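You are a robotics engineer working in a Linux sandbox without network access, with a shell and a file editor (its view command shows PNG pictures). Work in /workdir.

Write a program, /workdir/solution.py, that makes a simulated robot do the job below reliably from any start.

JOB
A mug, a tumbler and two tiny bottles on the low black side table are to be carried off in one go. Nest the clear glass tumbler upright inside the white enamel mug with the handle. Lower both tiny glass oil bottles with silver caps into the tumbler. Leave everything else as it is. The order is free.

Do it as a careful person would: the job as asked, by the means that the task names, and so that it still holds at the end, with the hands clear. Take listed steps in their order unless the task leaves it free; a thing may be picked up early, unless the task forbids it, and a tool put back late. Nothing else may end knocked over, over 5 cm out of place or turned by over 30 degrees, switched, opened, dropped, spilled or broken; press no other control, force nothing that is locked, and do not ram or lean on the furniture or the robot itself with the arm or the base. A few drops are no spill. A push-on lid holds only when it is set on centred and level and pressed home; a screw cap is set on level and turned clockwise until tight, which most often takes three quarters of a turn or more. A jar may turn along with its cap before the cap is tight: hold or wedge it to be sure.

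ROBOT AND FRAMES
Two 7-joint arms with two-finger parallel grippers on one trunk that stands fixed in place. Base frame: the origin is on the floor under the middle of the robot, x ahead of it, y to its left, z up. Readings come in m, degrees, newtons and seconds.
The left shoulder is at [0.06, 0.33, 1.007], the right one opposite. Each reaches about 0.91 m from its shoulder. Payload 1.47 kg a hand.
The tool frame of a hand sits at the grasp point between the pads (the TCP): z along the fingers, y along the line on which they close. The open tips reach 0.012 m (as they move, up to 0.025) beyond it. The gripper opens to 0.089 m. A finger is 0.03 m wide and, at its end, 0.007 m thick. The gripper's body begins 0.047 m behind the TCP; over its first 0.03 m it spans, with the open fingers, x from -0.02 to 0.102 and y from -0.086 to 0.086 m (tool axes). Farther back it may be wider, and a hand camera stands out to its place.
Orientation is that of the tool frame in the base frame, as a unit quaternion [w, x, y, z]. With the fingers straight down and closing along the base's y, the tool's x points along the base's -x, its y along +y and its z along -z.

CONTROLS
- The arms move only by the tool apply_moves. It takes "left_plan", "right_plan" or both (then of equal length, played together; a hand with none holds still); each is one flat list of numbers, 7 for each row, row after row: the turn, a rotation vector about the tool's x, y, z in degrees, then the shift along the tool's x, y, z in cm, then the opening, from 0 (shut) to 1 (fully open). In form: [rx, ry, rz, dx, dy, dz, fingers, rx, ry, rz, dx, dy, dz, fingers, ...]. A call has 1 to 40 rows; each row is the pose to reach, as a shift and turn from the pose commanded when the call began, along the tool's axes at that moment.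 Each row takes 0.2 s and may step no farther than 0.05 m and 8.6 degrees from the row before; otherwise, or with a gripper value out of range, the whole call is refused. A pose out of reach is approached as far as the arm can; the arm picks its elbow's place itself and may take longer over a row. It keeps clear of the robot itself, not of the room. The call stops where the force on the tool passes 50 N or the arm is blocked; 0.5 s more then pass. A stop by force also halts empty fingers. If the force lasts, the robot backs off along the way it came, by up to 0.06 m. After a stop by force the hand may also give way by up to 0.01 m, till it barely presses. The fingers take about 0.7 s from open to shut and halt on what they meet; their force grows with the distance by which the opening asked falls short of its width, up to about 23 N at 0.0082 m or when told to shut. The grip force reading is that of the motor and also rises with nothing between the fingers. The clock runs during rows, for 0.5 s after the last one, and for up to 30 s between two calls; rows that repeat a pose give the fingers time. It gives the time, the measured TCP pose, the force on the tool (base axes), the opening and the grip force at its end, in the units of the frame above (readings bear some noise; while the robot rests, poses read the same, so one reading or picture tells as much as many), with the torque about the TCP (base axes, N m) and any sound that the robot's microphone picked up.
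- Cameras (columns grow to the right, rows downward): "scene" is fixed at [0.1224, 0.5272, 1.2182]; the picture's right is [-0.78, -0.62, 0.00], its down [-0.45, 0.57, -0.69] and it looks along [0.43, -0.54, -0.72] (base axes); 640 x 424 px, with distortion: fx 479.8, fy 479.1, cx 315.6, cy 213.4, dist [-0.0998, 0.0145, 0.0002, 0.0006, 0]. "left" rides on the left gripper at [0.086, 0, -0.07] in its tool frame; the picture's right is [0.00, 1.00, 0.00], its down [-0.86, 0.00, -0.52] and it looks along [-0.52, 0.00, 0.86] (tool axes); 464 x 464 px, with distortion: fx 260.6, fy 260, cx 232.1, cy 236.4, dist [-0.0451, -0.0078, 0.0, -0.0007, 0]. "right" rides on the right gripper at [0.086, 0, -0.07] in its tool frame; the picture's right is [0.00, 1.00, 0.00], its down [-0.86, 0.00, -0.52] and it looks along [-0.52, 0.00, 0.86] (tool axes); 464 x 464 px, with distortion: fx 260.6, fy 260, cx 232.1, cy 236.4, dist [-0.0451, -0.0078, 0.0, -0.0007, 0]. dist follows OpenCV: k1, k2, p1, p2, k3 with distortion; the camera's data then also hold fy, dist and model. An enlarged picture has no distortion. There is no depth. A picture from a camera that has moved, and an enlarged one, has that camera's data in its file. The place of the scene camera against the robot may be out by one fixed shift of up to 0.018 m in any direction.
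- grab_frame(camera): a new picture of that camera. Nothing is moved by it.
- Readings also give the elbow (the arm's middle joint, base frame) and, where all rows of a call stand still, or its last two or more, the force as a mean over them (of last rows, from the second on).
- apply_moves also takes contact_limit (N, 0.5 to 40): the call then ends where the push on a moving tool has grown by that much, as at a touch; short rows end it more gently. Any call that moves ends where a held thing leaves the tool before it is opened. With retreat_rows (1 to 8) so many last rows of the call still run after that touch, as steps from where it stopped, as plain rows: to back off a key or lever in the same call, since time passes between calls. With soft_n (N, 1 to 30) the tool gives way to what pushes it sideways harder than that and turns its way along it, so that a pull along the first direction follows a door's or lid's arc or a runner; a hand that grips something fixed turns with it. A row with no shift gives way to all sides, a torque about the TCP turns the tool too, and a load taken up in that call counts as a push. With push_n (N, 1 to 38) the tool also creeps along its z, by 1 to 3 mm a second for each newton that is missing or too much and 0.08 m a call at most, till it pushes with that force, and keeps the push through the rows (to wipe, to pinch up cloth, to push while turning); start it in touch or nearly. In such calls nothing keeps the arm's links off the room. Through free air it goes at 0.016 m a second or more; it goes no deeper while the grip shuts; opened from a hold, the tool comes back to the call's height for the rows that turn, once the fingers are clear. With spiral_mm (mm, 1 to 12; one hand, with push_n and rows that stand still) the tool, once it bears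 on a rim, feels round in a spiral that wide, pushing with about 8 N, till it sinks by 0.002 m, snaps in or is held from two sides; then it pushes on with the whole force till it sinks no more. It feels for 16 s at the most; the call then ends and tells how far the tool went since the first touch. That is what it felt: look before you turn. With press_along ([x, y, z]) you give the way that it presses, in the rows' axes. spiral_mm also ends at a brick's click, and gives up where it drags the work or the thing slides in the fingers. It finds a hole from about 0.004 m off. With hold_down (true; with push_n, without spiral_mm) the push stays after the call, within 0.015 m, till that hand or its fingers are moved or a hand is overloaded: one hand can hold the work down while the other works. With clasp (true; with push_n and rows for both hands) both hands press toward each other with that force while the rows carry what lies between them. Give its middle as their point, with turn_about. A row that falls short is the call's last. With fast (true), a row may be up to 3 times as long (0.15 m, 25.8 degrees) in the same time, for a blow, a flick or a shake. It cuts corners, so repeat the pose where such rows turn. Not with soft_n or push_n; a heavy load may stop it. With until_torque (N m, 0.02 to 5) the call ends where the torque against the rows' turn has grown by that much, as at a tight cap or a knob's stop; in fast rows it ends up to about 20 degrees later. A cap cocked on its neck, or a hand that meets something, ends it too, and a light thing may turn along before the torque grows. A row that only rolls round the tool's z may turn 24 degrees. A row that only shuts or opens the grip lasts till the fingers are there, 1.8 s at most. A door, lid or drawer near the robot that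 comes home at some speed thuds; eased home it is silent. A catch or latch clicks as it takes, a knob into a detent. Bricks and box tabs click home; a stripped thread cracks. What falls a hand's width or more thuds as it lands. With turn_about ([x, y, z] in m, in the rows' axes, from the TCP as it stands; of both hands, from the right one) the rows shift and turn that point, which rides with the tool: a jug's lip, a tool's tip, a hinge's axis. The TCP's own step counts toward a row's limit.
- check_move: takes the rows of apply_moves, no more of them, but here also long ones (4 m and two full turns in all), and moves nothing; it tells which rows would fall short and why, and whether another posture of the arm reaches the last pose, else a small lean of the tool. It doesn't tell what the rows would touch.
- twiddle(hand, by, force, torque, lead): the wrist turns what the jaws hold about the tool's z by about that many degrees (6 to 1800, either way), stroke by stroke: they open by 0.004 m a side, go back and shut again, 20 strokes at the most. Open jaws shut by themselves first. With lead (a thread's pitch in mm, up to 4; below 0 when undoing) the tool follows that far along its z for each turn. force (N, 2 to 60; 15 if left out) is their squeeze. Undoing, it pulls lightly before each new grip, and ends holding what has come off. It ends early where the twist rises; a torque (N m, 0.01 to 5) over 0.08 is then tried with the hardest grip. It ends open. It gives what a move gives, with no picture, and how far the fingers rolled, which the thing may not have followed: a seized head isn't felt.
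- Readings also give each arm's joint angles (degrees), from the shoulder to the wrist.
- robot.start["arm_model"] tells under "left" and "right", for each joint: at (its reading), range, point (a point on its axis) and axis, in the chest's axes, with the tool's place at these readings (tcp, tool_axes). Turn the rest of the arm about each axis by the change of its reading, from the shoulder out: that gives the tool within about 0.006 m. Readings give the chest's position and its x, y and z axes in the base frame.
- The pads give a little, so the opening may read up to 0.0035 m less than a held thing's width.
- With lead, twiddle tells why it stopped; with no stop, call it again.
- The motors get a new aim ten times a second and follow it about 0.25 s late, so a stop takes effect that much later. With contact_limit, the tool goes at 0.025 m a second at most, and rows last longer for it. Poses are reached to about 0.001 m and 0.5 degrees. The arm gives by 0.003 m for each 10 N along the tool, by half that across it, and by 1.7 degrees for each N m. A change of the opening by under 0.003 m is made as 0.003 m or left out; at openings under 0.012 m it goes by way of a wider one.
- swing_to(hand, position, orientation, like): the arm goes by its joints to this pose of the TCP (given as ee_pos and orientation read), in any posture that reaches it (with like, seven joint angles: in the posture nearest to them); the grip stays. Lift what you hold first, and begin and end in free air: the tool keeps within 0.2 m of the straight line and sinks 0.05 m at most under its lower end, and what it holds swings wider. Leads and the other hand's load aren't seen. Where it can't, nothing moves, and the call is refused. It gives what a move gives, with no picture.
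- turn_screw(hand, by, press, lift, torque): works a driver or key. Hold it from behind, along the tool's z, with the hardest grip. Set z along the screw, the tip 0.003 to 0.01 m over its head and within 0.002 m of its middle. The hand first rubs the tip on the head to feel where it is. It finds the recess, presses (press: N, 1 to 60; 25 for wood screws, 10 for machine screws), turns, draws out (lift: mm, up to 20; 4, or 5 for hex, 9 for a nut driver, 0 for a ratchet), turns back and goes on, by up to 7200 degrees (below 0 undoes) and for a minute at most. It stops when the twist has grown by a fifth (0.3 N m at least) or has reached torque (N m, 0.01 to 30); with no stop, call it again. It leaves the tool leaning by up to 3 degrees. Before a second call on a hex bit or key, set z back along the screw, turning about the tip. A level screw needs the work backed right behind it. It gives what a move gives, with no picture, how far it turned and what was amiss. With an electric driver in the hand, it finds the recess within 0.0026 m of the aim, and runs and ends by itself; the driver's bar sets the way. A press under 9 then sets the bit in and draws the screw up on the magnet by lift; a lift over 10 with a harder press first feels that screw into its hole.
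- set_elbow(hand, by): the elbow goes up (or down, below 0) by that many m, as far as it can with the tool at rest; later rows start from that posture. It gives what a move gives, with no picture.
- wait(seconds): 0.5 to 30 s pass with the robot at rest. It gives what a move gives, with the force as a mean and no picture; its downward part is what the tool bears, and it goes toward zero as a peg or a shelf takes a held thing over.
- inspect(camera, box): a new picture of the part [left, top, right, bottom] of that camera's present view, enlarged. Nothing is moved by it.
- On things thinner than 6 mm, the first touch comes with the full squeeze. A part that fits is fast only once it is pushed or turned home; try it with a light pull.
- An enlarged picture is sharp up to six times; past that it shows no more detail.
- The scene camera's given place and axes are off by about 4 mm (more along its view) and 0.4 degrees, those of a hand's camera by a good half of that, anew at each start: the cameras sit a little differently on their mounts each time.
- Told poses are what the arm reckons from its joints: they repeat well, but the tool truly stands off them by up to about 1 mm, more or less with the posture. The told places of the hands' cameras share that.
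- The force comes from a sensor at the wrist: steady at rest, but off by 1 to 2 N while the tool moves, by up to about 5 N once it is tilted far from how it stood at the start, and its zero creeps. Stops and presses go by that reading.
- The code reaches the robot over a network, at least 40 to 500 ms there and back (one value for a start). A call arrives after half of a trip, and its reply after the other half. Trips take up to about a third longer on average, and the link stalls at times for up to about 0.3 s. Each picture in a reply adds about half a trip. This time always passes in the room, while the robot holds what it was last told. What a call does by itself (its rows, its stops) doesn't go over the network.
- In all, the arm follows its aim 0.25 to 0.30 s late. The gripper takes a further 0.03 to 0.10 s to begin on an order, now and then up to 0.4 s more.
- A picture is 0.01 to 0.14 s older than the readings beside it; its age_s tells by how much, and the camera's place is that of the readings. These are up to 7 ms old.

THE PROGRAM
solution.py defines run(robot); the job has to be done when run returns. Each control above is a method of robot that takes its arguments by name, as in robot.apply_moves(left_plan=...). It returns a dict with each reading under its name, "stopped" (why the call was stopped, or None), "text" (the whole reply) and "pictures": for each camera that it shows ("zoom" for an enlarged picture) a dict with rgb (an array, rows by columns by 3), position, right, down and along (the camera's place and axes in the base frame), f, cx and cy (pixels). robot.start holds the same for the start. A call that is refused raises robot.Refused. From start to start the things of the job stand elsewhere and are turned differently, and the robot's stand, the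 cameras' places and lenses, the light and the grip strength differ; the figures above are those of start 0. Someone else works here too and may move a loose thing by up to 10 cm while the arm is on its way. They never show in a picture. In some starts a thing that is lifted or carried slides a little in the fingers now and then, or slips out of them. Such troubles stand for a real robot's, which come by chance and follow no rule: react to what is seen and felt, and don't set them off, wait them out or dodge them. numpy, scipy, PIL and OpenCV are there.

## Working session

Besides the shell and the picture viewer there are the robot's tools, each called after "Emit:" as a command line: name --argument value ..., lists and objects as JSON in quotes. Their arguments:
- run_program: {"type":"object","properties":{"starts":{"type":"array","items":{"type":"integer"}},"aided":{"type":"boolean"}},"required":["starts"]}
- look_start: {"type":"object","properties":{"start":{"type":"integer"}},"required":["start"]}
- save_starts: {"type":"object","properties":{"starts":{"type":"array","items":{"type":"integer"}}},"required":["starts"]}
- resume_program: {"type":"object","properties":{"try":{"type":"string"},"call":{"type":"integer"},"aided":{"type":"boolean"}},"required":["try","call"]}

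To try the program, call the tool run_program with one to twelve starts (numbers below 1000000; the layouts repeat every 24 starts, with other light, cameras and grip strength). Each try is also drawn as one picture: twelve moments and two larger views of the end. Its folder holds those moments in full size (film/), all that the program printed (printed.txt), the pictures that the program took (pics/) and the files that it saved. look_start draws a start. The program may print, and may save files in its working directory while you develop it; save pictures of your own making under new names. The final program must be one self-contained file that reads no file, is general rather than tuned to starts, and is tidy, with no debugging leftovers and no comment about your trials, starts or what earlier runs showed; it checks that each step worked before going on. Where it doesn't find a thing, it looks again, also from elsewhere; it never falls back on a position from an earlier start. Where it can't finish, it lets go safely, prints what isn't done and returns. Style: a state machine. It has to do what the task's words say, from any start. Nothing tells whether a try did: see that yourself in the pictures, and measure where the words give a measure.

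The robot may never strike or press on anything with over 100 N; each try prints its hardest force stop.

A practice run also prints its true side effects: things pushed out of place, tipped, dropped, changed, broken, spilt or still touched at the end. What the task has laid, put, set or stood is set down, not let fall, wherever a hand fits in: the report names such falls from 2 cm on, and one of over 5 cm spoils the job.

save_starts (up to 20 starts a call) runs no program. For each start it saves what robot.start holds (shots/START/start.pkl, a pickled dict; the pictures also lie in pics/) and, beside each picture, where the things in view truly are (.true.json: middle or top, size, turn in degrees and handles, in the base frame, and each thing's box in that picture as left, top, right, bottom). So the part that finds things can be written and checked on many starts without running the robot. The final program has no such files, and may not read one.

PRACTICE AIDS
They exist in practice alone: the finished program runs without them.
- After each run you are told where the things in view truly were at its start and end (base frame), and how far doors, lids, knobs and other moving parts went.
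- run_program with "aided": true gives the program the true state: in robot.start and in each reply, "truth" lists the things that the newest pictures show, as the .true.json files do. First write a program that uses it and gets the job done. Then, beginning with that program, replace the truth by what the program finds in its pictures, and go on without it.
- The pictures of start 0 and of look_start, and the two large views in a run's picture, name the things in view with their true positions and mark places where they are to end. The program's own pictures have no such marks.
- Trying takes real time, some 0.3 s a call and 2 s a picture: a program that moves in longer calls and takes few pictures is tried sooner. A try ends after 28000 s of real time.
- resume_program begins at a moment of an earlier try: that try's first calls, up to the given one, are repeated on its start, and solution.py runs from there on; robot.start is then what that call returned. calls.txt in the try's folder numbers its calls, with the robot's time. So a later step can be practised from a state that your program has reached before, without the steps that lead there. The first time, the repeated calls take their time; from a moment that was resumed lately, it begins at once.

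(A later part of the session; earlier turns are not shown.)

```bash
cd /workdir; ls; ls src dev runs; wc -l src/*; cat src/a_head.py src/c_room.py src/e_view.py
```

```text
dev
pics
runs
shots
solution.py
src
start0
dev:
big.jpg
big.py
build.py
d1.py
d2.py
e1.py
e2.py
e3.py
e4.py
fake.py
lib.py
m_left_0.jpg
m_left_12.jpg
m_right_0.jpg
m_right_12.jpg
m_scene_0.jpg
m_scene_12.jpg
mont.py
o1.txt
o2.txt
ortho.png
ortho.py
sheet.jpg
sheet.py
stub
sub.py
t.jpg
t.png
t1.py
t2.py
t3.py
t4.py
t5.py
t6.py
tab.py
wire.py
xbase.py
xcore.py

runs:
003_start13
004_start13
005_start13
006_start13
007_start13
008_start0
009_start1
010_start1
010_start10
010_start3
010_start9
011_start9
012_start9
013_start0
013_start3
013_start5
013_start9
014_start0
014_start21
014_start3
014_start9
015_start10
015_start11
015_start14
015_start19
015_start2
015_start23
015_start4
015_start6

src:
a_head.py
b_arm.py
c_room.py
e_view.py
f_table.py
h_hand.py
i_plan.py
k_job.py
  102 src/a_head.py
  111 src/b_arm.py
  111 src/c_room.py
   97 src/e_view.py
   62 src/f_table.py
  123 src/h_hand.py
  166 src/i_plan.py
  451 src/k_job.py
 1223 total
"""Nest the glass tumbler in the enamel mug and lower both tiny oil bottles into the tumbler.

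The program is a state machine (class Job). It finds the table and the things on it in its
pictures, calibrates the hand cameras on those things, and plans each motion against a model
of the arms and the room. A bottle that cannot be taken from above and brought to the tumbler
by one hand is first stood on a free spot of the table. Lengths are in metres.
"""
import itertools
from dataclasses import dataclass

import cv2
import numpy as np
from scipy import ndimage
from scipy.optimize import least_squares
from scipy.sparse import coo_matrix
from scipy.sparse.csgraph import dijkstra
from scipy.spatial.transform import Rotation

UP = np.array([0.0, 0.0, 1.0])
FULL_OPEN = 0.0889
MOST_STRETCH = 0.645    # from shoulder to wrist, a little short of the straight arm
LEAST_GAP = 0.002       # to other things, on slow straight moves
SWING_GAP = 0.02        # to other things, while an arm swings by its joints
LOOK_BACK = 0.05        # how far behind a grasp the hand takes its last look
SPINS = 105             # degrees by which a carried thing may be turned, either way

TABLE_TOP = 0.45
TABLE_SIZE = (0.55, 0.50)


class Trouble(Exception):
    """A step did not work out; the state machine decides what follows."""


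# ---------------------------------------------------------------- geometry

def unit(v):
    v = np.asarray(v, float)
    return v / np.linalg.norm(v, axis=-1, keepdims=True)


def heading(degrees):
    a = np.radians(degrees)
    return np.stack([np.cos(a), np.sin(a), np.zeros_like(a)], -1)


def bearing(v):
    return float(np.degrees(np.arctan2(v[1], v[0])))


def at_height(p, z):
    return np.array([p[0], p[1], z], float)


def flat_distance(a, b):
    return np.linalg.norm(np.asarray(a)[..., :2] - np.asarray(b)[..., :2], axis=-1)


def turn(axis, degrees):
    return Rotation.from_rotvec(unit(axis) * np.radians(degrees)).as_matrix()


def angle_between(a, b):
    return np.degrees(Rotation.from_matrix(a.T @ b).magnitude())


def tool_axes(yaw, tilt=0.0, lean=0.0):
    """Fingers down with the camera on the side `yaw`, then pointed toward that side by `tilt`
    and sideways by `lean`."""
    x = heading(yaw)
    axes = np.stack([x, np.cross(-UP, x), -UP], 1)
    return axes @ turn([0, 1, 0], tilt) @ turn([1, 0, 0], lean)


@dataclass
class Pose:
    p: np.ndarray
    R: np.ndarray

    def shifted(self, by):
        return Pose(self.p + by, self.R)

    def backed(self, by):
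        """Drawn back along the fingers."""
        return Pose(self.p - by * self.R[:, 2], self.R)

    def to_base(self, local):
        return self.p + np.asarray(local) @ self.R.T

    def to_local(self, points):
        return (np.asarray(points) - self.p) @ self.R


def poses_between(a, b, step, step_degrees):
    """Evenly spaced poses on the straight way from a to b, without a itself."""
    spin = Rotation.from_matrix(a.R.T @ b.R).as_rotvec()
    n = int(max(1, np.ceil(np.linalg.norm(b.p - a.p) / step),
                np.ceil(np.degrees(np.linalg.norm(spin)) / step_degrees)))
    return [Pose(a.p + (b.p - a.p) * k / n, a.R @ Rotation.from_rotvec(spin * k / n).as_matrix())
            for k in range(1, n + 1)]


# ---------------------------------------------------------------- the things and the room

NESTED_FOOT = 0.021     # the nested tumbler's foot over the table
GLASS_FLOOR = 0.011     # the tumbler's inner floor over its foot


@dataclass(eq=False)
class Thing:
    """A loose thing. `cover` lists upright cylinders (radius, height) that enclose it, `mark` is
    the level circle (radius, height) by which it is seen, and `foot` is where it was last seen."""
    name: str
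    cover: tuple
    mark: tuple
    foot: np.ndarray = None

    @property
    def height(self):
        return max(height for _, height in self.cover)

    @property
    def top(self):
        """The middle of the mark."""
        return self.foot + self.mark[1] * UP

    def within(self, vessel, slack):
        """Whether the foot is inside the vessel, no farther than `slack` from its axis."""
        return (self.foot is not None and vessel.foot is not None
                and flat_distance(self.foot, vessel.foot) < slack and self.foot[2] < vessel.top[2] - 0.03)

    def spheres(self, tool):
        """Spheres in the tool's frame that stand for the thing while it is held."""
        radius = self.cover[0][0]
        size = min(radius, 0.0125)
        round_it = heading(np.arange(0, 360, 45.0)) * (radius - size) if radius > size else np.zeros((1, 3))
        levels = np.linspace(size, self.height - size, 3)
        centres = (self.foot + round_it[:, None] + levels[:, None] * UP).reshape(-1, 3)
        return np.column_stack([tool.to_local(centres), np.full(len(centres), size)])


@dataclass(eq=False)
class Bottle(Thing):
    body_grip: float = 0.0     # the height at which slanted fingers take its body
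    cap_grip: float = 0.0      # the height of the finger tips when they take its cap from above


def the_things():
    """The things of the job, then the two tall ones that stand in the way."""
    return (Thing("mug", ((0.046, 0.081), (0.078, 0.066)), (0.0435, 0.079)),
            Thing("tumbler", ((0.041, 0.092),), (0.0387, 0.092)),
            Bottle("tall bottle", ((0.012, 0.040), (0.008, 0.050)), (0.0065, 0.050), None, 0.030, 0.039),
            Bottle("short bottle", ((0.012, 0.022), (0.008, 0.028)), (0.0065, 0.028), None, 0.020, 0.022),
            Thing("tube", ((0.026, 0.06), (0.030, 0.11), (0.033, 0.145), (0.036, 0.183)), (0.023, 0.03)),
            Thing("massager", ((0.048, 0.11), (0.035, 0.135), (0.018, 0.16), (0.012, 0.275)), (0.009, 0.258)))


# Boxes (low corner, high corner) that the arms keep out of, in the table's frame.
FURNITURE = np.array([
    [0.0, 0.0, 0.0, *TABLE_SIZE, TABLE_TOP - 0.012],   # the table, less the room that fingers need
    [0.562, -0.062, 0.0, 1.2, 0.5, 0.737],             # the rack to its right
    [0.588, -0.040, 0.0, 1.2, 0.5, 0.785],             # the mixer on the rack, in three steps
    [0.588, 0.058, 0.0, 1.2, 0.5, 0.835],
    [0.588, 0.178, 0.0, 1.2, 0.5, 0.925],
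    [0.27, 0.275, 0.0, 0.51, 0.5, 0.56],               # the telephone, in two steps
    [0.27, 0.335, 0.0, 0.51, 0.5, 0.69],
    [0.09, 0.335, 0.0, 0.28, 0.5, 0.52],               # the case beside it
    [-0.206, 0.238, 0.0, -0.166, 0.278, 2.0],          # the pole of the floor lamp
    [-2.0, 0.495, 0.0, 2.0, 1.0, 3.0],                 # the wall
])
# The same for the robot's own platform and the feet of its arms, in the base frame.
TRUNK = np.array([[-0.16, -0.48, 0.0, 0.16, 0.48, 0.74],
                  [-0.005, 0.265, 0.0, 0.125, 0.395, 0.88],
                  [-0.005, -0.395, 0.0, 0.125, -0.265, 0.88]])


def outside(*excess):
    """The signed distance to a shape from how far a point exceeds it along each of its axes."""
    return np.sqrt(sum(np.maximum(e, 0) ** 2 for e in excess)) + np.minimum(np.maximum.reduce(excess), 0)


class Room:
    """Distances to the furniture, which goes with the table, and to the loose things."""

    def __init__(self, table, things):
        self.table, self.things = table, things

    def distance(self, points, ignore=()):
        """A thing that has not been seen may stand anywhere on the table."""
        unseen = max((thing.height for thing in self.things if thing.foot is None), default=-TABLE_TOP)
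        furniture = np.vstack([FURNITURE, [0, 0, 0, *TABLE_SIZE, TABLE_TOP + unseen]])
        nearest = np.full(points.shape[:-1], np.inf, np.float32)
        for boxes, seen in ((furniture, self.table.to_local(points)), (TRUNK, points)):
            x, y, z = np.moveaxis(seen, -1, 0).astype(np.float32, order="C")
            for box in boxes.tolist():
                excess = [np.maximum(box[k] - c, c - box[k + 3]) for k, c in enumerate((x, y, z))]
                nearest = np.minimum(nearest, outside(*excess))
        for thing in self.things:
            if thing.foot is not None and thing not in ignore:
                across = flat_distance(points, thing.foot)
                for radius, height in thing.cover:
                    nearest = np.minimum(nearest, outside(across - radius, z - thing.foot[2] - height))
        return nearest

    def from_edge(self, points):
        """How far points lie inside the outline of the table."""
        local = self.table.to_local(points)[..., :2]
        return np.minimum(local, TABLE_SIZE - local).min(-1)

    def on_table(self, x, y):
        return self.table.to_base([x, y, TABLE_TOP])


# ---------------------------------------------------------------- pictures

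class View:
    """One picture with its camera. A hand camera's place is corrected by the hand's `mount`."""

    def __init__(self, picture, hand=None):
        self.rgb = np.asarray(picture["rgb"], np.float32)
        axes = np.stack([picture["right"], picture["down"], picture["along"]], 1)
        self.told = Pose(np.array(picture["position"], float), Rotation.from_matrix(axes).as_matrix())
        self.focal = np.array([picture["f"], picture.get("fy", picture["f"])])
        self.centre = np.array([picture["cx"], picture["cy"]])
        self.dist = np.array(picture.get("dist", np.zeros(5)), float)
        self.hand = hand
        self.tool = hand and hand.pose
        self.light = np.log(self.rgb.mean(2) + 12.0)
        self.visible = self._not_behind_gripper()

    @property
    def camera(self):
        return mounted(self.told, self.hand.mount) if self.hand else self.told

    def pixels(self, points):
        return self.project(self.camera.to_local(points))

    def project(self, local):
        depth = np.maximum(local[..., 2], 1e-3)
        x, y = local[..., 0] / depth, local[..., 1] / depth
        k1, k2, p1, p2, _ = self.dist
        r = np.minimum(x * x + y * y, 2.5)
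        gain = 1 + k1 * r + k2 * r * r
        bent = [x * gain + 2 * p1 * x * y + p2 * (r + 2 * x * x),
                y * gain + p1 * (r + 2 * y * y) + 2 * p2 * x * y]
        return np.stack(bent, -1) * self.focal + self.centre

    def pixel_size(self, point):
        """The length that one pixel covers at this point."""
        return self.camera.to_local(point)[2] / self.focal[0]

    def _not_behind_gripper(self):
        mask = np.ones(self.light.shape, np.uint8)
        if self.hand:
            tip, half = tip_reach(self.hand.opening) + 0.002, self.hand.opening / 2
            parts = [[(x, y, z) for x in (-0.024, 0.026) for y in (-0.06, 0.06) for z in (-0.046, -0.08)]]
            for side in (-1, 1):
                outline = [(half - 0.002, tip), (half + 0.010, tip), (half + 0.012, tip - 0.035),
                           (half - 0.002, tip - 0.06)]
                joint = [(half, tip - 0.036), (half + 0.018, tip - 0.036), (half + 0.042, tip - 0.066),
                         (half, tip - 0.066)]
                parts += [[(x, side * y, z) for x in (-0.018, 0.018) for y, z in shape]
                          for shape in (outline, joint)]
            for part in parts:
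                corners = np.clip(self.pixels(self.tool.to_base(part)), -4000, 4000).astype(np.int32)
                cv2.fillConvexPoly(mask, cv2.convexHull(corners), 0)
        return mask.astype(np.float32)

    def sample(self, points, image=None):
        """The picture's values at a grid of points, and where those are in sight."""
        px = np.clip(self.pixels(points), -50, 5000).astype(np.float32)
        values = cv2.remap(self.light if image is None else image, px[..., 0], px[..., 1],
                           cv2.INTER_LINEAR, borderMode=cv2.BORDER_REPLICATE)
        seen = cv2.remap(self.visible, px[..., 0], px[..., 1], cv2.INTER_LINEAR, borderValue=0)
        return values, seen > 0.99


def mounted(camera, mount):
    """The camera's pose after a small shift and turn in its own axes."""
    return Pose(camera.to_base(mount[:3]), camera.R @ Rotation.from_rotvec(mount[3:]).as_matrix())


class Patch:
    """A level grid of points; pictures are resampled on it, so level circles look round."""

    def __init__(self, frame, low, high, cell):
        self.frame, self.low, self.cell = frame, np.array(low, float), cell
        u, v = np.meshgrid(*(np.arange(a, b + cell / 2, cell) for a, b in zip(low, high)))
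        self.flat = frame.to_base(np.stack([u, v, np.zeros_like(u)], -1))

    @classmethod
    def around(cls, point, half, cell):
        return cls(Pose(at_height(point, 0), np.eye(3)), (-half, -half), (half, half), cell)

    def at(self, z):
        return self.flat + z * UP

    def peaks(self, score, apart, count):
        """The best local maxima of a map on this grid, as (value, point)."""
        size = 2 * int(apart / self.cell) + 1
        rows, columns = np.nonzero(score >= ndimage.maximum_filter(score, size))
        order = np.argsort(-score[rows, columns])[:count]
        return [(float(score[rows[k], columns[k]]), self.flat[rows[k], columns[k]].copy()) for k in order]


def gradient(image, blur):
    smooth = cv2.GaussianBlur(image, (0, 0), blur)
    return cv2.Sobel(smooth, cv2.CV_32F, 1, 0) / 8, cv2.Sobel(smooth, cv2.CV_32F, 0, 1) / 8
```

```bash
cd /workdir; cat src/h_hand.py src/f_table.py
```

```text
# ---------------------------------------------------------------- moving one hand

CREEP_STEP = 0.0007
LIGHT_TOUCH = 0.6       # newtons


class Hand:
    """One arm with its gripper and camera: the latest readings and the plain moves."""

    def __init__(self, name, robot, readings):
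        self.name, self.robot, self.readings = name, robot, readings
        chest = Pose(np.array(readings["chest position"]), np.array(readings["chest axes"]).T)
        self.arm = Arm(readings["arm_model"][name], chest)
        self.asked = self.opening
        self.mount = np.zeros(6)
        self.first_view = View(readings["pictures"][name], self)
        told, tool = self.first_view.told, self.pose
        self.camera = Pose(tool.to_local(told.p), tool.R.T @ told.R)
        self.load = None

    @property
    def pose(self):
        quaternion = np.roll(self.readings[self.name + "_orientation"], -1)
        return Pose(np.array(self.readings[self.name + "_ee_pos"]), Rotation.from_quat(quaternion).as_matrix())

    @property
    def joints(self):
        return np.radians(self.readings[self.name + "_joint angles"])

    @property
    def opening(self):
        return self.readings[self.name + "_opening"]

    def call(self, control, **arguments):
        try:
            reply = control(**arguments)
        except self.robot.Refused as refusal:
            raise Trouble(f"the robot refused a move: {refusal}") from None
        self.readings.update(reply)
        return reply

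    def follow(self, poses, **limits):
        """Play the poses as rows. Returns why the robot stopped short, or None."""
        fingers = float(np.clip(self.asked / FULL_OPEN, 0, 1))
        for first in range(0, len(poses), 40):
            here, rows = self.pose, []
            for pose in poses[first:first + 40]:
                spin = Rotation.from_matrix(here.R.T @ pose.R).as_rotvec(degrees=True)
                rows += [*spin.tolist(), *(100 * here.to_local(pose.p)).tolist(), fingers]
            stopped = self.call(self.robot.apply_moves, **{self.name + "_plan": rows}, **limits)["stopped"]
            if self.load and ("left the tool" in (stopped or "") or self.opening < self.load.opening - 0.004):
                lost, self.load = self.load, None
                raise Trouble(f"the {lost.thing.name} slipped out of the fingers")
            if stopped:
                return stopped
        return None

    def travel(self, poses):
        """Go through poses in free air."""
        stopped = self.follow(poses)
        if stopped:
            raise Trouble(f"the {self.name} hand was stopped: {stopped}")

    def move(self, goal, step=0.02):
        self.travel(poses_between(self.pose, goal, step, 7))

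    def settle(self, goal):
        """Go to a pose and take out what is left of the error."""
        for _ in range(3):
            self.move(goal)
            if np.linalg.norm(self.pose.p - goal.p) < 0.0005:
                break

    def feel(self, goal, step, newtons):
        """Go straight toward a pose until something is touched; tells whether it was. A moving
        tool reads stray forces, so a stop only counts if it comes again at the same place."""
        stops = []
        while self.follow(poses_between(self.pose, goal, step, 2), contact_limit=newtons):
            if any(np.linalg.norm(self.pose.p - stop) < 0.002 for stop in stops):
                return True
            stops.append(self.pose.p)
        return False

    def weigh(self, sink=0.0):
        """Sink a little, stand still and tell the mean upward force on the tool."""
        self.travel([self.pose.shifted(-sink * UP)] * 3)
        return self.readings[self.name + "_mean force"][2]

    def creep(self, lowest, free):
        """Sink in tiny steps to a height, or to the lightest touch; tells whether there was one.
        `free` is what the tool weighs in the air."""
        for _ in range(round((self.pose.p[2] - lowest) / CREEP_STEP)):
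            if self.weigh(CREEP_STEP) > free + LIGHT_TOUCH:
                return True
        return False

    def swing(self, joints):
        goal = self.arm.pose(joints)
        stopped = self.call(self.robot.swing_to, hand=self.name, position=goal.p.tolist(),
                            orientation=np.roll(Rotation.from_matrix(goal.R).as_quat(), 1).tolist(),
                            like=np.degrees(joints).tolist())["stopped"]
        if stopped:
            raise Trouble(f"the {self.name} arm was stopped: {stopped}")

    def set_fingers(self, opening):
        if abs(opening - self.asked) > 0.001:
            self.asked = opening
            self.travel([self.pose] * 2)

    def wide_view(self):
        return View(self.call(self.robot.grab_frame, camera=self.name)["pictures"][self.name], self)

    def close_view(self, point, half):
        """An enlarged picture of what lies within `half` of a point."""
        tool, lens = self.pose, self.first_view
        local = Pose(tool.to_base(self.camera.p), tool.R @ self.camera.R).to_local(point)
        size = np.array(lens.light.shape[::-1])
        reach = np.clip(half * lens.focal[0] * np.linalg.norm(local) / local[2] ** 2, size[0] / 12, size.min() / 2)
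        middle = np.clip(lens.project(local), reach, size - reach)
        box = np.concatenate([middle - reach, middle + reach]).round().astype(int).tolist()
        return View(self.call(self.robot.inspect, camera=self.name, box=box)["pictures"]["zoom"], self)


# ---------------------------------------------------------------- finding the table

def table_outline():
    """Points on the table's three free edges with their outward normals, in the table's frame."""
    width, depth = TABLE_SIZE
    along, across = np.linspace(0.01, 0.99, 28), np.linspace(0.01, 0.5, 14)
    points = ([(width * k, 0) for k in along] + [(0, depth * k) for k in along]
              + [(width * k, depth) for k in across])
    normals = [(0, -1)] * len(along) + [(-1, 0)] * len(along) + [(0, 1)] * len(across)
    return np.array(points, float), np.array(normals, float)


def edge_evidence(patch, views, blur):
    """Per view: how strongly each cell is a step from dark to light, along x and y, and how dark it is."""
    maps = []
    for view in views:
        light, seen = view.sample(patch.at(TABLE_TOP), cv2.GaussianBlur(view.light, (0, 0), 1.0))
        if seen.sum() < 100:
            continue
        seen = ndimage.binary_erosion(seen, iterations=2)
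        dark = np.clip(1 - (light - np.percentile(light[seen], 20) - 0.25) / 0.3, -1, 1)
        gx, gy = gradient(np.minimum(light, np.percentile(light[seen], 20) + 1.1), blur)
        weight = (1.0 if view.tool is not None else 0.4) * seen / (np.hypot(gx, gy) + 0.12 / blur)
        maps.append((gx * weight, gy * weight, dark * seen))
    return [np.sum(layer, 0).astype(np.float32) for layer in zip(*maps)]


def find_table(views):
    """The frame of the table (origin under its front left corner, x along its front) and a score."""
    points, normals = table_outline()
    inside = np.array([(u, v) for u in np.linspace(0.03, 0.52, 8) for v in np.linspace(0.03, 0.22, 4)])
    base = Pose(np.zeros(3), np.eye(3))

    def scores(patch, maps, places, yaw):
        R = turn(UP, yaw)[:2, :2]

        def read(layer, offsets):
            cells = ((places[:, None] + offsets @ R.T - patch.low) / patch.cell).astype(np.float32)
            return cv2.remap(layer, cells[..., 0], cells[..., 1], cv2.INTER_LINEAR)

        outward = normals @ R.T
        edges = read(maps[0], points) * outward[:, 0] + read(maps[1], points) * outward[:, 1]
        return edges.mean(1) + 0.15 * read(maps[2], inside).mean(1)

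    def best(patch, maps, xs, ys, yaws):
        places = np.stack(np.meshgrid(xs, ys), -1).reshape(-1, 2)
        table = np.array([scores(patch, maps, places, yaw) for yaw in yaws])
        i, j = np.unravel_index(table.argmax(), table.shape)
        return places[j], yaws[i], float(table[i, j])

    patch = Patch(base, (-0.1, -0.9), (1.3, 0.9), 0.008)
    place, yaw, _ = best(patch, edge_evidence(patch, views, 1.5), np.arange(0, 0.9, 0.015),
                         np.arange(-0.7, 0.8, 0.015), np.arange(-180, 30, 3.0))
    patch = Patch(base, (-0.1, -0.9), (1.3, 0.9), 0.002)
    maps = edge_evidence(patch, views, 2.0)
    for span, twist in ((0.024, 4.0), (0.005, 0.8)):
        steps = np.linspace(-1, 1, 17)
        place, yaw, score = best(patch, maps, place[0] + span * steps, place[1] + span * steps,
                                 yaw + twist * steps)
    return Pose(at_height(place, 0), turn(UP, yaw)), score
```

```bash
cd /workdir; cat src/k_job.py
```

```text
# ---------------------------------------------------------------- the job

ROOMY = 0.007           # a margin beyond which no better plan is looked for
SQUEEZE = 0.009         # asked under a thing's width for the full grip
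WEDGE = 0.022           # the tumbler may bind in the mug up to this far over its seat
TWISTS = (0, 13, 6.5, -6.5)
DEEPEST_TIPS = 0.047    # how far the nearly shut fingers fit into the tumbler
OFF_MIDDLE = 0.017      # where a bottle stands in the tumbler
MOST_SETBACKS = 10
# Points on the table (x, y) that each hand looks at, and from which side (degrees from straight out).
SURVEY = {"left": ((0.30, 0.15, -100), (0.14, 0.14, 0), (0.20, 0.22, 100)),
          "right": ((0.35, 0.10, -100), (0.47, 0.10, 0), (0.42, 0.18, 100))}


@dataclass
class Transfer:
    """What is to be picked up, how it may be gripped and where it may go."""
    thing: Thing
    grasps: list            # tool poses
    width: float            # of the part that is gripped
    opening: float          # of the fingers while they close in and draw back
    carry_height: float     # of the thing's foot
    aims: object            # tool axes -> [(place for the thing's foot, merit of that place)]
    finish: object          # the state that sets it down
    into: tuple = ()        # what it goes into, innermost first, and what else is in there
    likings: object = 0.0   # added to the merits of the grasps
    # Filled in by planning:
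    margin: float = 0.0     # the least room that the plan leaves
    hand: Hand = None
    posture: np.ndarray = None
    grasp: Pose = None
    way: list = None        # from the lifted grasp to over the aim


@dataclass
class Load:
    """What a hand holds, its foot in the tool's frame and the opening on it."""
    thing: Thing
    offset: np.ndarray
    opening: float


class Job:
    """The state machine. Each state is a method that returns the next state, or None at the end."""

    def __init__(self, robot):
        readings = dict(robot.start)
        self.hands = [Hand(name, robot, readings) for name in ("left", "right")]
        self.things = the_things()
        self.mug, self.tumbler, self.tall, self.short = self.things[:4]
        self.room = Room(None, self.things)
        self.planner = Planner(self.room)
        self.sight = Sight(self.hands, self.room)
        self.transfer = None
        self.resting = set()
        self.setbacks = 0

    def run(self):
        state = self.orient
        while state:
            try:
                state = state()
            except Trouble as trouble:
                print(f"{state.__name__}: {trouble}")
                self.setbacks += 1
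                state = self.recover if self.setbacks < MOST_SETBACKS else self.give_up

    @property
    def hand(self):
        """The hand that does the present transfer."""
        return self.transfer.hand

    # ------------------------------------------------------------ states: looking and choosing

    def orient(self):
        views = [hand.first_view for hand in self.hands]
        for hand in self.hands:
            hand.move(Pose(at_height(hand.pose.p, 0.96), hand.pose.R))
            views.append(hand.wide_view())
        self.sight.find_table(views)
        return self.survey

    def survey(self):
        views = []
        for hand in self.hands[::-1]:
            self.use(hand)
            for x, y, side in SURVEY[hand.name][::1 if hand.joints[6] < 0 else -1]:
                self.go_to_viewpoint(hand, self.room.on_table(x, y), side)
                views.append(hand.wide_view())
        self.sight.find_things(views)
        return self.choose

    def choose(self):
        if not self.nested():
            options = [self.plan(self.nesting())]
        elif not self.waiting():
            return self.check
        else:
            options = []
            for bottle in self.waiting():
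                options.append(self.plan(self.lowering(bottle)))
                if options[-1].margin < ROOMY:
                    options.append(self.plan(self.fetching(bottle)))
                if any(option.hand for option in options):
                    break
        best = max(options, key=lambda option: option.margin)
        if best.hand is None:
            raise Trouble(f"no hand can take the {best.thing.name} to where it belongs")
        self.transfer = best
        print("grasp", best.thing.name, best.hand.name, round(best.margin, 4), round(bearing(best.grasp.R[:, 0]) + 45), round(np.degrees(np.arccos(-best.grasp.R[2, 2]))), np.degrees(best.posture).round())
        return self.approach

    def check(self):
        self.look_into_mug()
        return self.leave if self.nested() and not self.waiting() else self.choose

    def leave(self):
        for hand in self.hands:
            self.rest(hand)
        print("The tumbler is nested in the mug and both bottles are in the tumbler.")
        return None

    # ------------------------------------------------------------ states: one transfer

    def approach(self):
        transfer, hand, thing = self.transfer, self.hand, self.transfer.thing
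        self.use(hand)
        self.swing(hand, transfer.posture)
        hand.asked = transfer.opening
        hand.move(transfer.grasp.backed(LOOK_BACK))
        planned = thing.foot
        self.confirm(hand, thing)
        if flat_distance(thing.foot, planned) > 0.005:
            return self.choose
        transfer.grasp = transfer.grasp.shifted(thing.foot - planned)
        return self.grip

    def grip(self):
        transfer, hand, thing = self.transfer, self.hand, self.transfer.thing
        hand.settle(transfer.grasp.backed(LOOK_BACK - 0.01))
        if hand.feel(transfer.grasp, 0.005, 4.0):
            raise Trouble(f"the fingers met something on their way to the {thing.name}")
        hand.settle(transfer.grasp)
        hand.set_fingers(transfer.width - SQUEEZE)
        if not -0.0045 < hand.opening - transfer.width < 0.002:
            raise Trouble(f"the fingers did not close on the {thing.name} as they should")
        hand.load = Load(thing, hand.pose.to_local(thing.foot), hand.opening)
        hand.move(Pose(at_height(transfer.grasp.p, transfer.way[0].p[2]), transfer.grasp.R), 0.012)
        return self.carry

    def carry(self):
        transfer, hand = self.transfer, self.hand
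        hand.travel(transfer.way[1:])
        hand.move(transfer.way[-1])
        self.sight.check_load(hand)
        if transfer.into and not self.sight.confirm(hand, transfer.into[0]):
            return self.seek
        return transfer.finish

    def seek(self):
        """The mug is not where it was: look for it from here, then from where the load was taken."""
        transfer, hand = self.transfer, self.hand
        self.setbacks += 1
        for way in (transfer.way[-1:], transfer.way[::-1]):
            hand.travel(way)
            if self.setbacks < MOST_SETBACKS and self.sight.find_mug_again(hand):
                joints = self.planner.postures(hand, way[-1].p[None], way[-1].R[None], hand_spheres(0.0),
                                               swivel=transfer.posture[2])[0][0]
                onward = self.route(hand, transfer, way[-1], joints, hand.load.offset)[0]
                if onward:
                    hand.travel(onward)
                    transfer.way = transfer.way[:len(transfer.way) + 1 - len(way)] + onward
                    if self.sight.confirm(hand, transfer.into[0]):
                        return transfer.finish
                    break
        raise Trouble("the mug is not where it was")

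    def seat(self):
        """Neither the tumbler nor the mug is quite round, so the tumbler sinks deepest at some turns only."""
        hand, foot = self.hand, self.mug.foot + NESTED_FOOT * UP
        seats = [self.placing(foot, twist) for twist in TWISTS]
        hand.settle(seats[0].shifted((self.mug.mark[1] - NESTED_FOOT + 0.004) * UP))
        free = hand.weigh()
        if hand.feel(seats[0].shifted(WEDGE * UP), 0.003, 4.0):
            raise Trouble("the tumbler does not go into the mug")

        def sink(seat):
            hand.settle(seat.shifted(WEDGE * UP))
            hand.creep(seat.p[2] + 0.004, free)
            return hand.pose.p[2] - seat.p[2]

        heights = []
        for seat in seats:
            heights.append(sink(seat))
            if heights[-1] < 0.007:
                break
            hand.move(seat.shifted((WEDGE + 0.001) * UP))
            for _ in range(10):     # the mug may cling to the tumbler for a moment
                if hand.weigh() > free - LIGHT_TOUCH / 2:
                    break
        else:
            sink(seats[np.argmin(heights)])
        hand.follow(poses_between(hand.pose, hand.pose.shifted(-0.010 * UP), 0.001, 2), contact_limit=5.0)
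        print("seat heights", np.round(heights, 4), round(hand.pose.p[2] - seats[0].p[2], 4))
        self.let_go(FULL_OPEN)
        self.confirm(hand, self.tumbler)
        self.confirm(hand, self.mug)
        return self.choose

    def stand(self):
        self.set_down()
        self.confirm(self.hand, self.transfer.thing)
        return self.choose

    def lower(self):
        transfer, hand = self.transfer, self.hand
        floor = self.placing(transfer.aims(hand.pose.R)[0][0])
        deepest = self.tumbler.top[2] - DEEPEST_TIPS + tip_reach(hand.opening)
        hand.settle(Pose(at_height(floor.p, hand.pose.p[2]), floor.R))
        if not hand.feel(Pose(at_height(floor.p, max(floor.p[2] + 0.004, deepest)), floor.R), 0.003, 3.0):
            hand.creep(max(floor.p[2] - 0.004, deepest), hand.weigh())
        print("bottle over floor", (hand.pose.p - floor.p).round(4))
        self.let_go(transfer.width + 0.005)
        hand.asked = FULL_OPEN
        hand.move(hand.pose.backed(0.05))
        return self.check

    # ------------------------------------------------------------ states: after a setback

    def recover(self):
        if self.room.table is None:
            return self.orient
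        self.clear_hand()
        return self.survey

    def give_up(self):
        try:
            self.clear_hand()
            for hand in self.hands if self.room.table else ():
                self.rest(hand)
        except Trouble as trouble:
            print(f"give_up: {trouble}")
        undone = ["nesting the tumbler in the mug"] * (not self.nested())
        undone += [f"lowering the {bottle.name} into the tumbler" for bottle in self.waiting()]
        print("Not done:", "; ".join(undone) or "the last check")
        return None

    def clear_hand(self):
        """Break off the transfer: put back what is held, open the fingers and draw back."""
        if self.transfer is None:
            return
        transfer, hand = self.transfer, self.hand
        if hand.load:
            hand.move(Pose(at_height(hand.pose.p, transfer.way[0].p[2]), hand.pose.R), 0.005)
            here = np.argmin([flat_distance(pose.p, hand.pose.p) + 0.002 * angle_between(pose.R, hand.pose.R)
                              for pose in transfer.way])
            hand.move(transfer.way[here])
            hand.travel(transfer.way[here::-1])
            self.set_down()
        elif hand.asked < transfer.width + 0.001:
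            hand.set_fingers(transfer.opening)
            hand.move(hand.pose.backed(LOOK_BACK), 0.01)
        self.transfer = None

    # ------------------------------------------------------------ what is where

    def nested(self):
        return self.tumbler.within(self.mug, 0.008)

    def waiting(self):
        """The bottles that are not in the tumbler yet."""
        return [bottle for bottle in (self.tall, self.short) if not bottle.within(self.tumbler, 0.035)]

    def confirm(self, hand, thing):
        if not self.sight.confirm(hand, thing):
            raise Trouble(f"the {thing.name} is not where it was")

    def look_into_mug(self):
        hand = min(self.hands, key=lambda hand: flat_distance(hand.arm.shoulder, self.mug.foot))
        self.use(hand)
        poses, wishes = [], []
        for yaw, tilt in itertools.product(range(0, 360, 15), (0, 15)):
            R = tool_axes(yaw, tilt)
            poses.append(Pose(self.tumbler.top + 0.20 * UP - R @ hand.camera.p, R))
            wishes.append(-1e-4 * angle_between(R, hand.pose.R))
        self.swing_to_best(hand, poses, np.array(wishes))
        self.confirm(hand, self.tumbler)
        self.sight.look_into(hand)

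    # ------------------------------------------------------------ the transfers

    def nesting(self):
        """The transfer of the tumbler, taken by its outside, into the mug."""
        slants = list(itertools.product(range(0, 360, 10), (0, -12, 12)))
        grasps = [Pose(self.tumbler.top - 0.023 * UP, tool_axes(*slant)).backed(tip_reach(0.079)) for slant in slants]
        return Transfer(self.tumbler, grasps, 0.080, FULL_OPEN, self.mug.top[2] + 0.014,
                        lambda R: [(self.mug.foot + NESTED_FOOT * UP, 0.0)], self.seat, (self.mug,),
                        np.array([-0.003 * bool(tilt) for _, tilt in slants]))

    def fetching(self, bottle):
        """The transfer of a bottle, taken by its body with slanted fingers, to a free spot."""
        grip = bottle.foot + bottle.body_grip * UP
        grasps = [Pose(grip, tool_axes(yaw, tilt)).backed(tip_reach(0.024) - 0.008)
                  for yaw in range(0, 360, 5) for tilt in (35, 45, 55)]
        spots = self.free_spots(bottle)
        return Transfer(bottle, grasps, 0.024, 0.035, TABLE_TOP + 0.012, lambda R: spots, self.stand)

    def lowering(self, bottle):
        """The transfer of a bottle by its cap to one side of the tumbler's floor, clear of the other bottle."""
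        other = self.tall if bottle is self.short else self.short
        side = 1 if bottle is self.short else -1

        def aims(R):
            foot = self.tumbler.foot + GLASS_FLOOR * UP + side * OFF_MIDDLE * heading(bearing(R[:, 0]))
            return [(foot, 4 * min(flat_distance(foot, other.foot), 0.04))]

        tcp = bottle.foot + (bottle.cap_grip + tip_reach(0.016)) * UP
        grasps = [Pose(tcp - side * 0.007 * heading(yaw), tool_axes(yaw)) for yaw in range(0, 360, 15)]
        return Transfer(bottle, grasps, 0.016, 0.034, self.tumbler.top[2] + 0.012, aims, self.lower,
                        (self.tumbler, self.mug) + (other,) * (other not in self.waiting()))

    def free_spots(self, bottle):
        """Bare places on the table that the hand which reaches the tumbler can reach from above."""
        spots = np.array([self.room.on_table(x, y) for x in np.arange(0.05, 0.5, 0.025)
                          for y in np.arange(0.055, 0.2, 0.025)])
        space = self.sight.bare_around(spots)
        for thing in self.things:
            space = np.minimum(space, flat_distance(spots, thing.foot) - thing.cover[0][0] - 0.015)
        spots, space = spots[space > 0.025], space[space > 0.025]
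        hand = min(self.hands, key=lambda hand: flat_distance(hand.arm.shoulder, self.tumbler.foot))
        poses = [Pose(spot + 0.047 * UP, tool_axes(yaw)) for spot in spots for yaw in range(0, 360, 30)]
        merit = self.planner.approaches(hand, poses, hand_spheres(0.034), (bottle,))[0].reshape(len(spots), -1).max(1)
        liking = merit + 0.2 * np.minimum(space, 0.05) + 0.1 * np.minimum(self.room.from_edge(spots), 0.1)
        return [(spots[k], liking[k]) for k in np.flatnonzero(merit > ROOMY + 0.004)]

    def route(self, hand, transfer, start, joints, offset):
        """The level way from the lifted pose to over the best aim, and the least margin on it."""
        thing = transfer.thing
        finals, wishes = [], []
        for spin in range(-SPINS, SPINS + 1, 15):
            R = turn(UP, spin) @ start.R
            for foot, wish in transfer.aims(R):
                finals.append(Pose(foot - R @ offset, R))
                wishes.append(wish)
        merits = wishes + self.planner.approaches(hand, finals, hand_spheres(transfer.opening),
                                                  (thing, *transfer.into), joints[2])[0]
        possible = np.flatnonzero(merits > -np.inf)
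        if not len(possible):
            return None, -np.inf
        goals = [Pose(at_height(finals[k].p, start.p[2]), finals[k].R) for k in possible]
        shape = np.vstack([hand_spheres(transfer.width), thing.spheres(Pose(thing.foot - start.R @ offset, start.R))])
        return self.planner.level_way(hand, start, joints, goals, merits[possible], shape, (thing,))

    def plan(self, transfer):
        """Settle on the hand and the grasp that leave the most room over the whole transfer."""
        thing, options = transfer.thing, []
        for hand, swivel in itertools.product(self.hands, (0.0, 0.45, -0.45)):
            merit, joints = self.planner.approaches(hand, transfer.grasps, hand_spheres(transfer.opening),
                                                    (thing,), swivel)
            liking = transfer.likings - 0.0005 * np.abs(joints - hand.joints).max(1) - 0.004 * abs(swivel)
            options += [(merit[k] + liking[k], merit[k], hand, transfer.grasps[k], joints[k])
                        for k in np.argsort(-merit - liking)[:3] if merit[k] > -np.inf]
        for _, merit, hand, grasp, joints in sorted(options, key=lambda option: -option[0]):
            if merit > transfer.margin + 0.002:
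                lifted = grasp.shifted((transfer.carry_height - thing.foot[2]) * UP)
                there, reached = hand.arm.solve(lifted.p[None], lifted.R[None], joints[None], held=2)
                if reached[0]:
                    way, margin = self.route(hand, transfer, lifted, there[0], grasp.to_local(thing.foot))
                    if min(merit, margin) > transfer.margin:
                        transfer.margin, transfer.way = min(merit, margin), [lifted, *way]
                        transfer.hand, transfer.grasp, transfer.posture = hand, grasp, joints
            if transfer.margin > ROOMY:
                break
        return transfer

    # ------------------------------------------------------------ moving the empty hand

    def swing(self, hand, joints):
        other = self.hands[hand is self.hands[0]]
        shape = hand_spheres(hand.opening)
        if self.planner.gaps(hand, hand.joints[None], shape)[0] < SWING_GAP:
            ends, gap = self.planner.ways_out(hand, hand.joints[None], shape)
            if gap[0] > -np.inf:
                hand.move(hand.arm.pose(ends[0]))
        way = self.planner.swing_way(hand, joints, other)
        if way is None:
            raise Trouble(f"no clear way for the {hand.name} arm")
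        self.resting.discard(hand)
        for goal in way:
            start = hand.joints
            if np.abs(goal - start).max() > 0.02:
                pieces = int(np.abs(goal - start)[:6].max() / np.radians(60)) + 1
                for k in range(1, pieces + 1):
                    hand.swing(start + (goal - start) * k / pieces)

    def swing_to_best(self, hand, poses, wishes):
        p, R = np.array([pose.p for pose in poses]), np.array([pose.R for pose in poses])
        joints, gap = self.planner.postures(hand, p, R, hand_spheres(FULL_OPEN))
        merit = np.where(gap > SWING_GAP, np.minimum(gap, 2 * SWING_GAP) + wishes, -np.inf)
        if not np.isfinite(merit.max()):
            raise Trouble(f"the {hand.name} hand finds no free pose")
        self.swing(hand, joints[merit.argmax()])

    def rest(self, hand):
        if hand not in self.resting:
            wish = 0 if hand.name == "left" else -30
            yaws = wish + np.arange(-45, 46, 15)
            poses = [Pose(at_height(hand.arm.shoulder + 0.31 * heading(yaw), 0.95), tool_axes(yaw)) for yaw in yaws]
            self.swing_to_best(hand, poses, -1e-5 * np.abs(yaws - wish))
            self.resting.add(hand)

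    def use(self, hand):
        """Get the other hand out of the way."""
        self.rest(self.hands[hand is self.hands[0]])

    def go_to_viewpoint(self, hand, target, side):
        """Look down on a point, with the camera turned by about `side` from straight out."""
        poses, wishes = [], []
        for off, tilt, distance in itertools.product(range(-60, 61, 15), (10, 20, 30, 40, 50), (0.38, 0.44, 0.5)):
            R = tool_axes(bearing(target - hand.arm.shoulder) + side + off, tilt)
            poses.append(Pose(target - R @ (hand.camera.p + distance * hand.camera.R[:, 2]), R))
            wishes.append(-2e-4 * (abs(off) + abs(tilt - 25)) - 0.1 * distance)
        self.swing_to_best(hand, poses, np.array(wishes))

    # ------------------------------------------------------------ setting down

    def placing(self, foot, twist=0.0):
        """The tool's pose that brings the load's foot to this place, with the load upright."""
        grasp, hand = self.transfer.grasp, self.hand
        R = turn(UP, bearing((hand.pose.R @ grasp.R.T)[:, 0]) + twist) @ grasp.R
        return Pose(foot - R @ hand.load.offset, R)

    def set_down(self):
        """Stand the load on the table right under the hand."""
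        hand = self.hand
        down = self.placing(at_height(hand.pose.to_base(hand.load.offset), TABLE_TOP))
        if not (hand.feel(down.shifted(0.004 * UP), 0.003, 4.0) or hand.creep(down.p[2] - 0.006, hand.weigh())):
            print(f"the {hand.load.thing.name} is let go without a touch")
        print("set down", (hand.pose.p - down.p).round(4))
        self.let_go(self.transfer.opening)

    def let_go(self, opening):
        hand = self.hand
        hand.load.thing.foot = hand.pose.to_base(hand.load.offset)
        hand.load = None
        hand.set_fingers(opening)
        hand.move(hand.pose.backed(LOOK_BACK), 0.01)


def run(robot):
    Job(robot).run()
```

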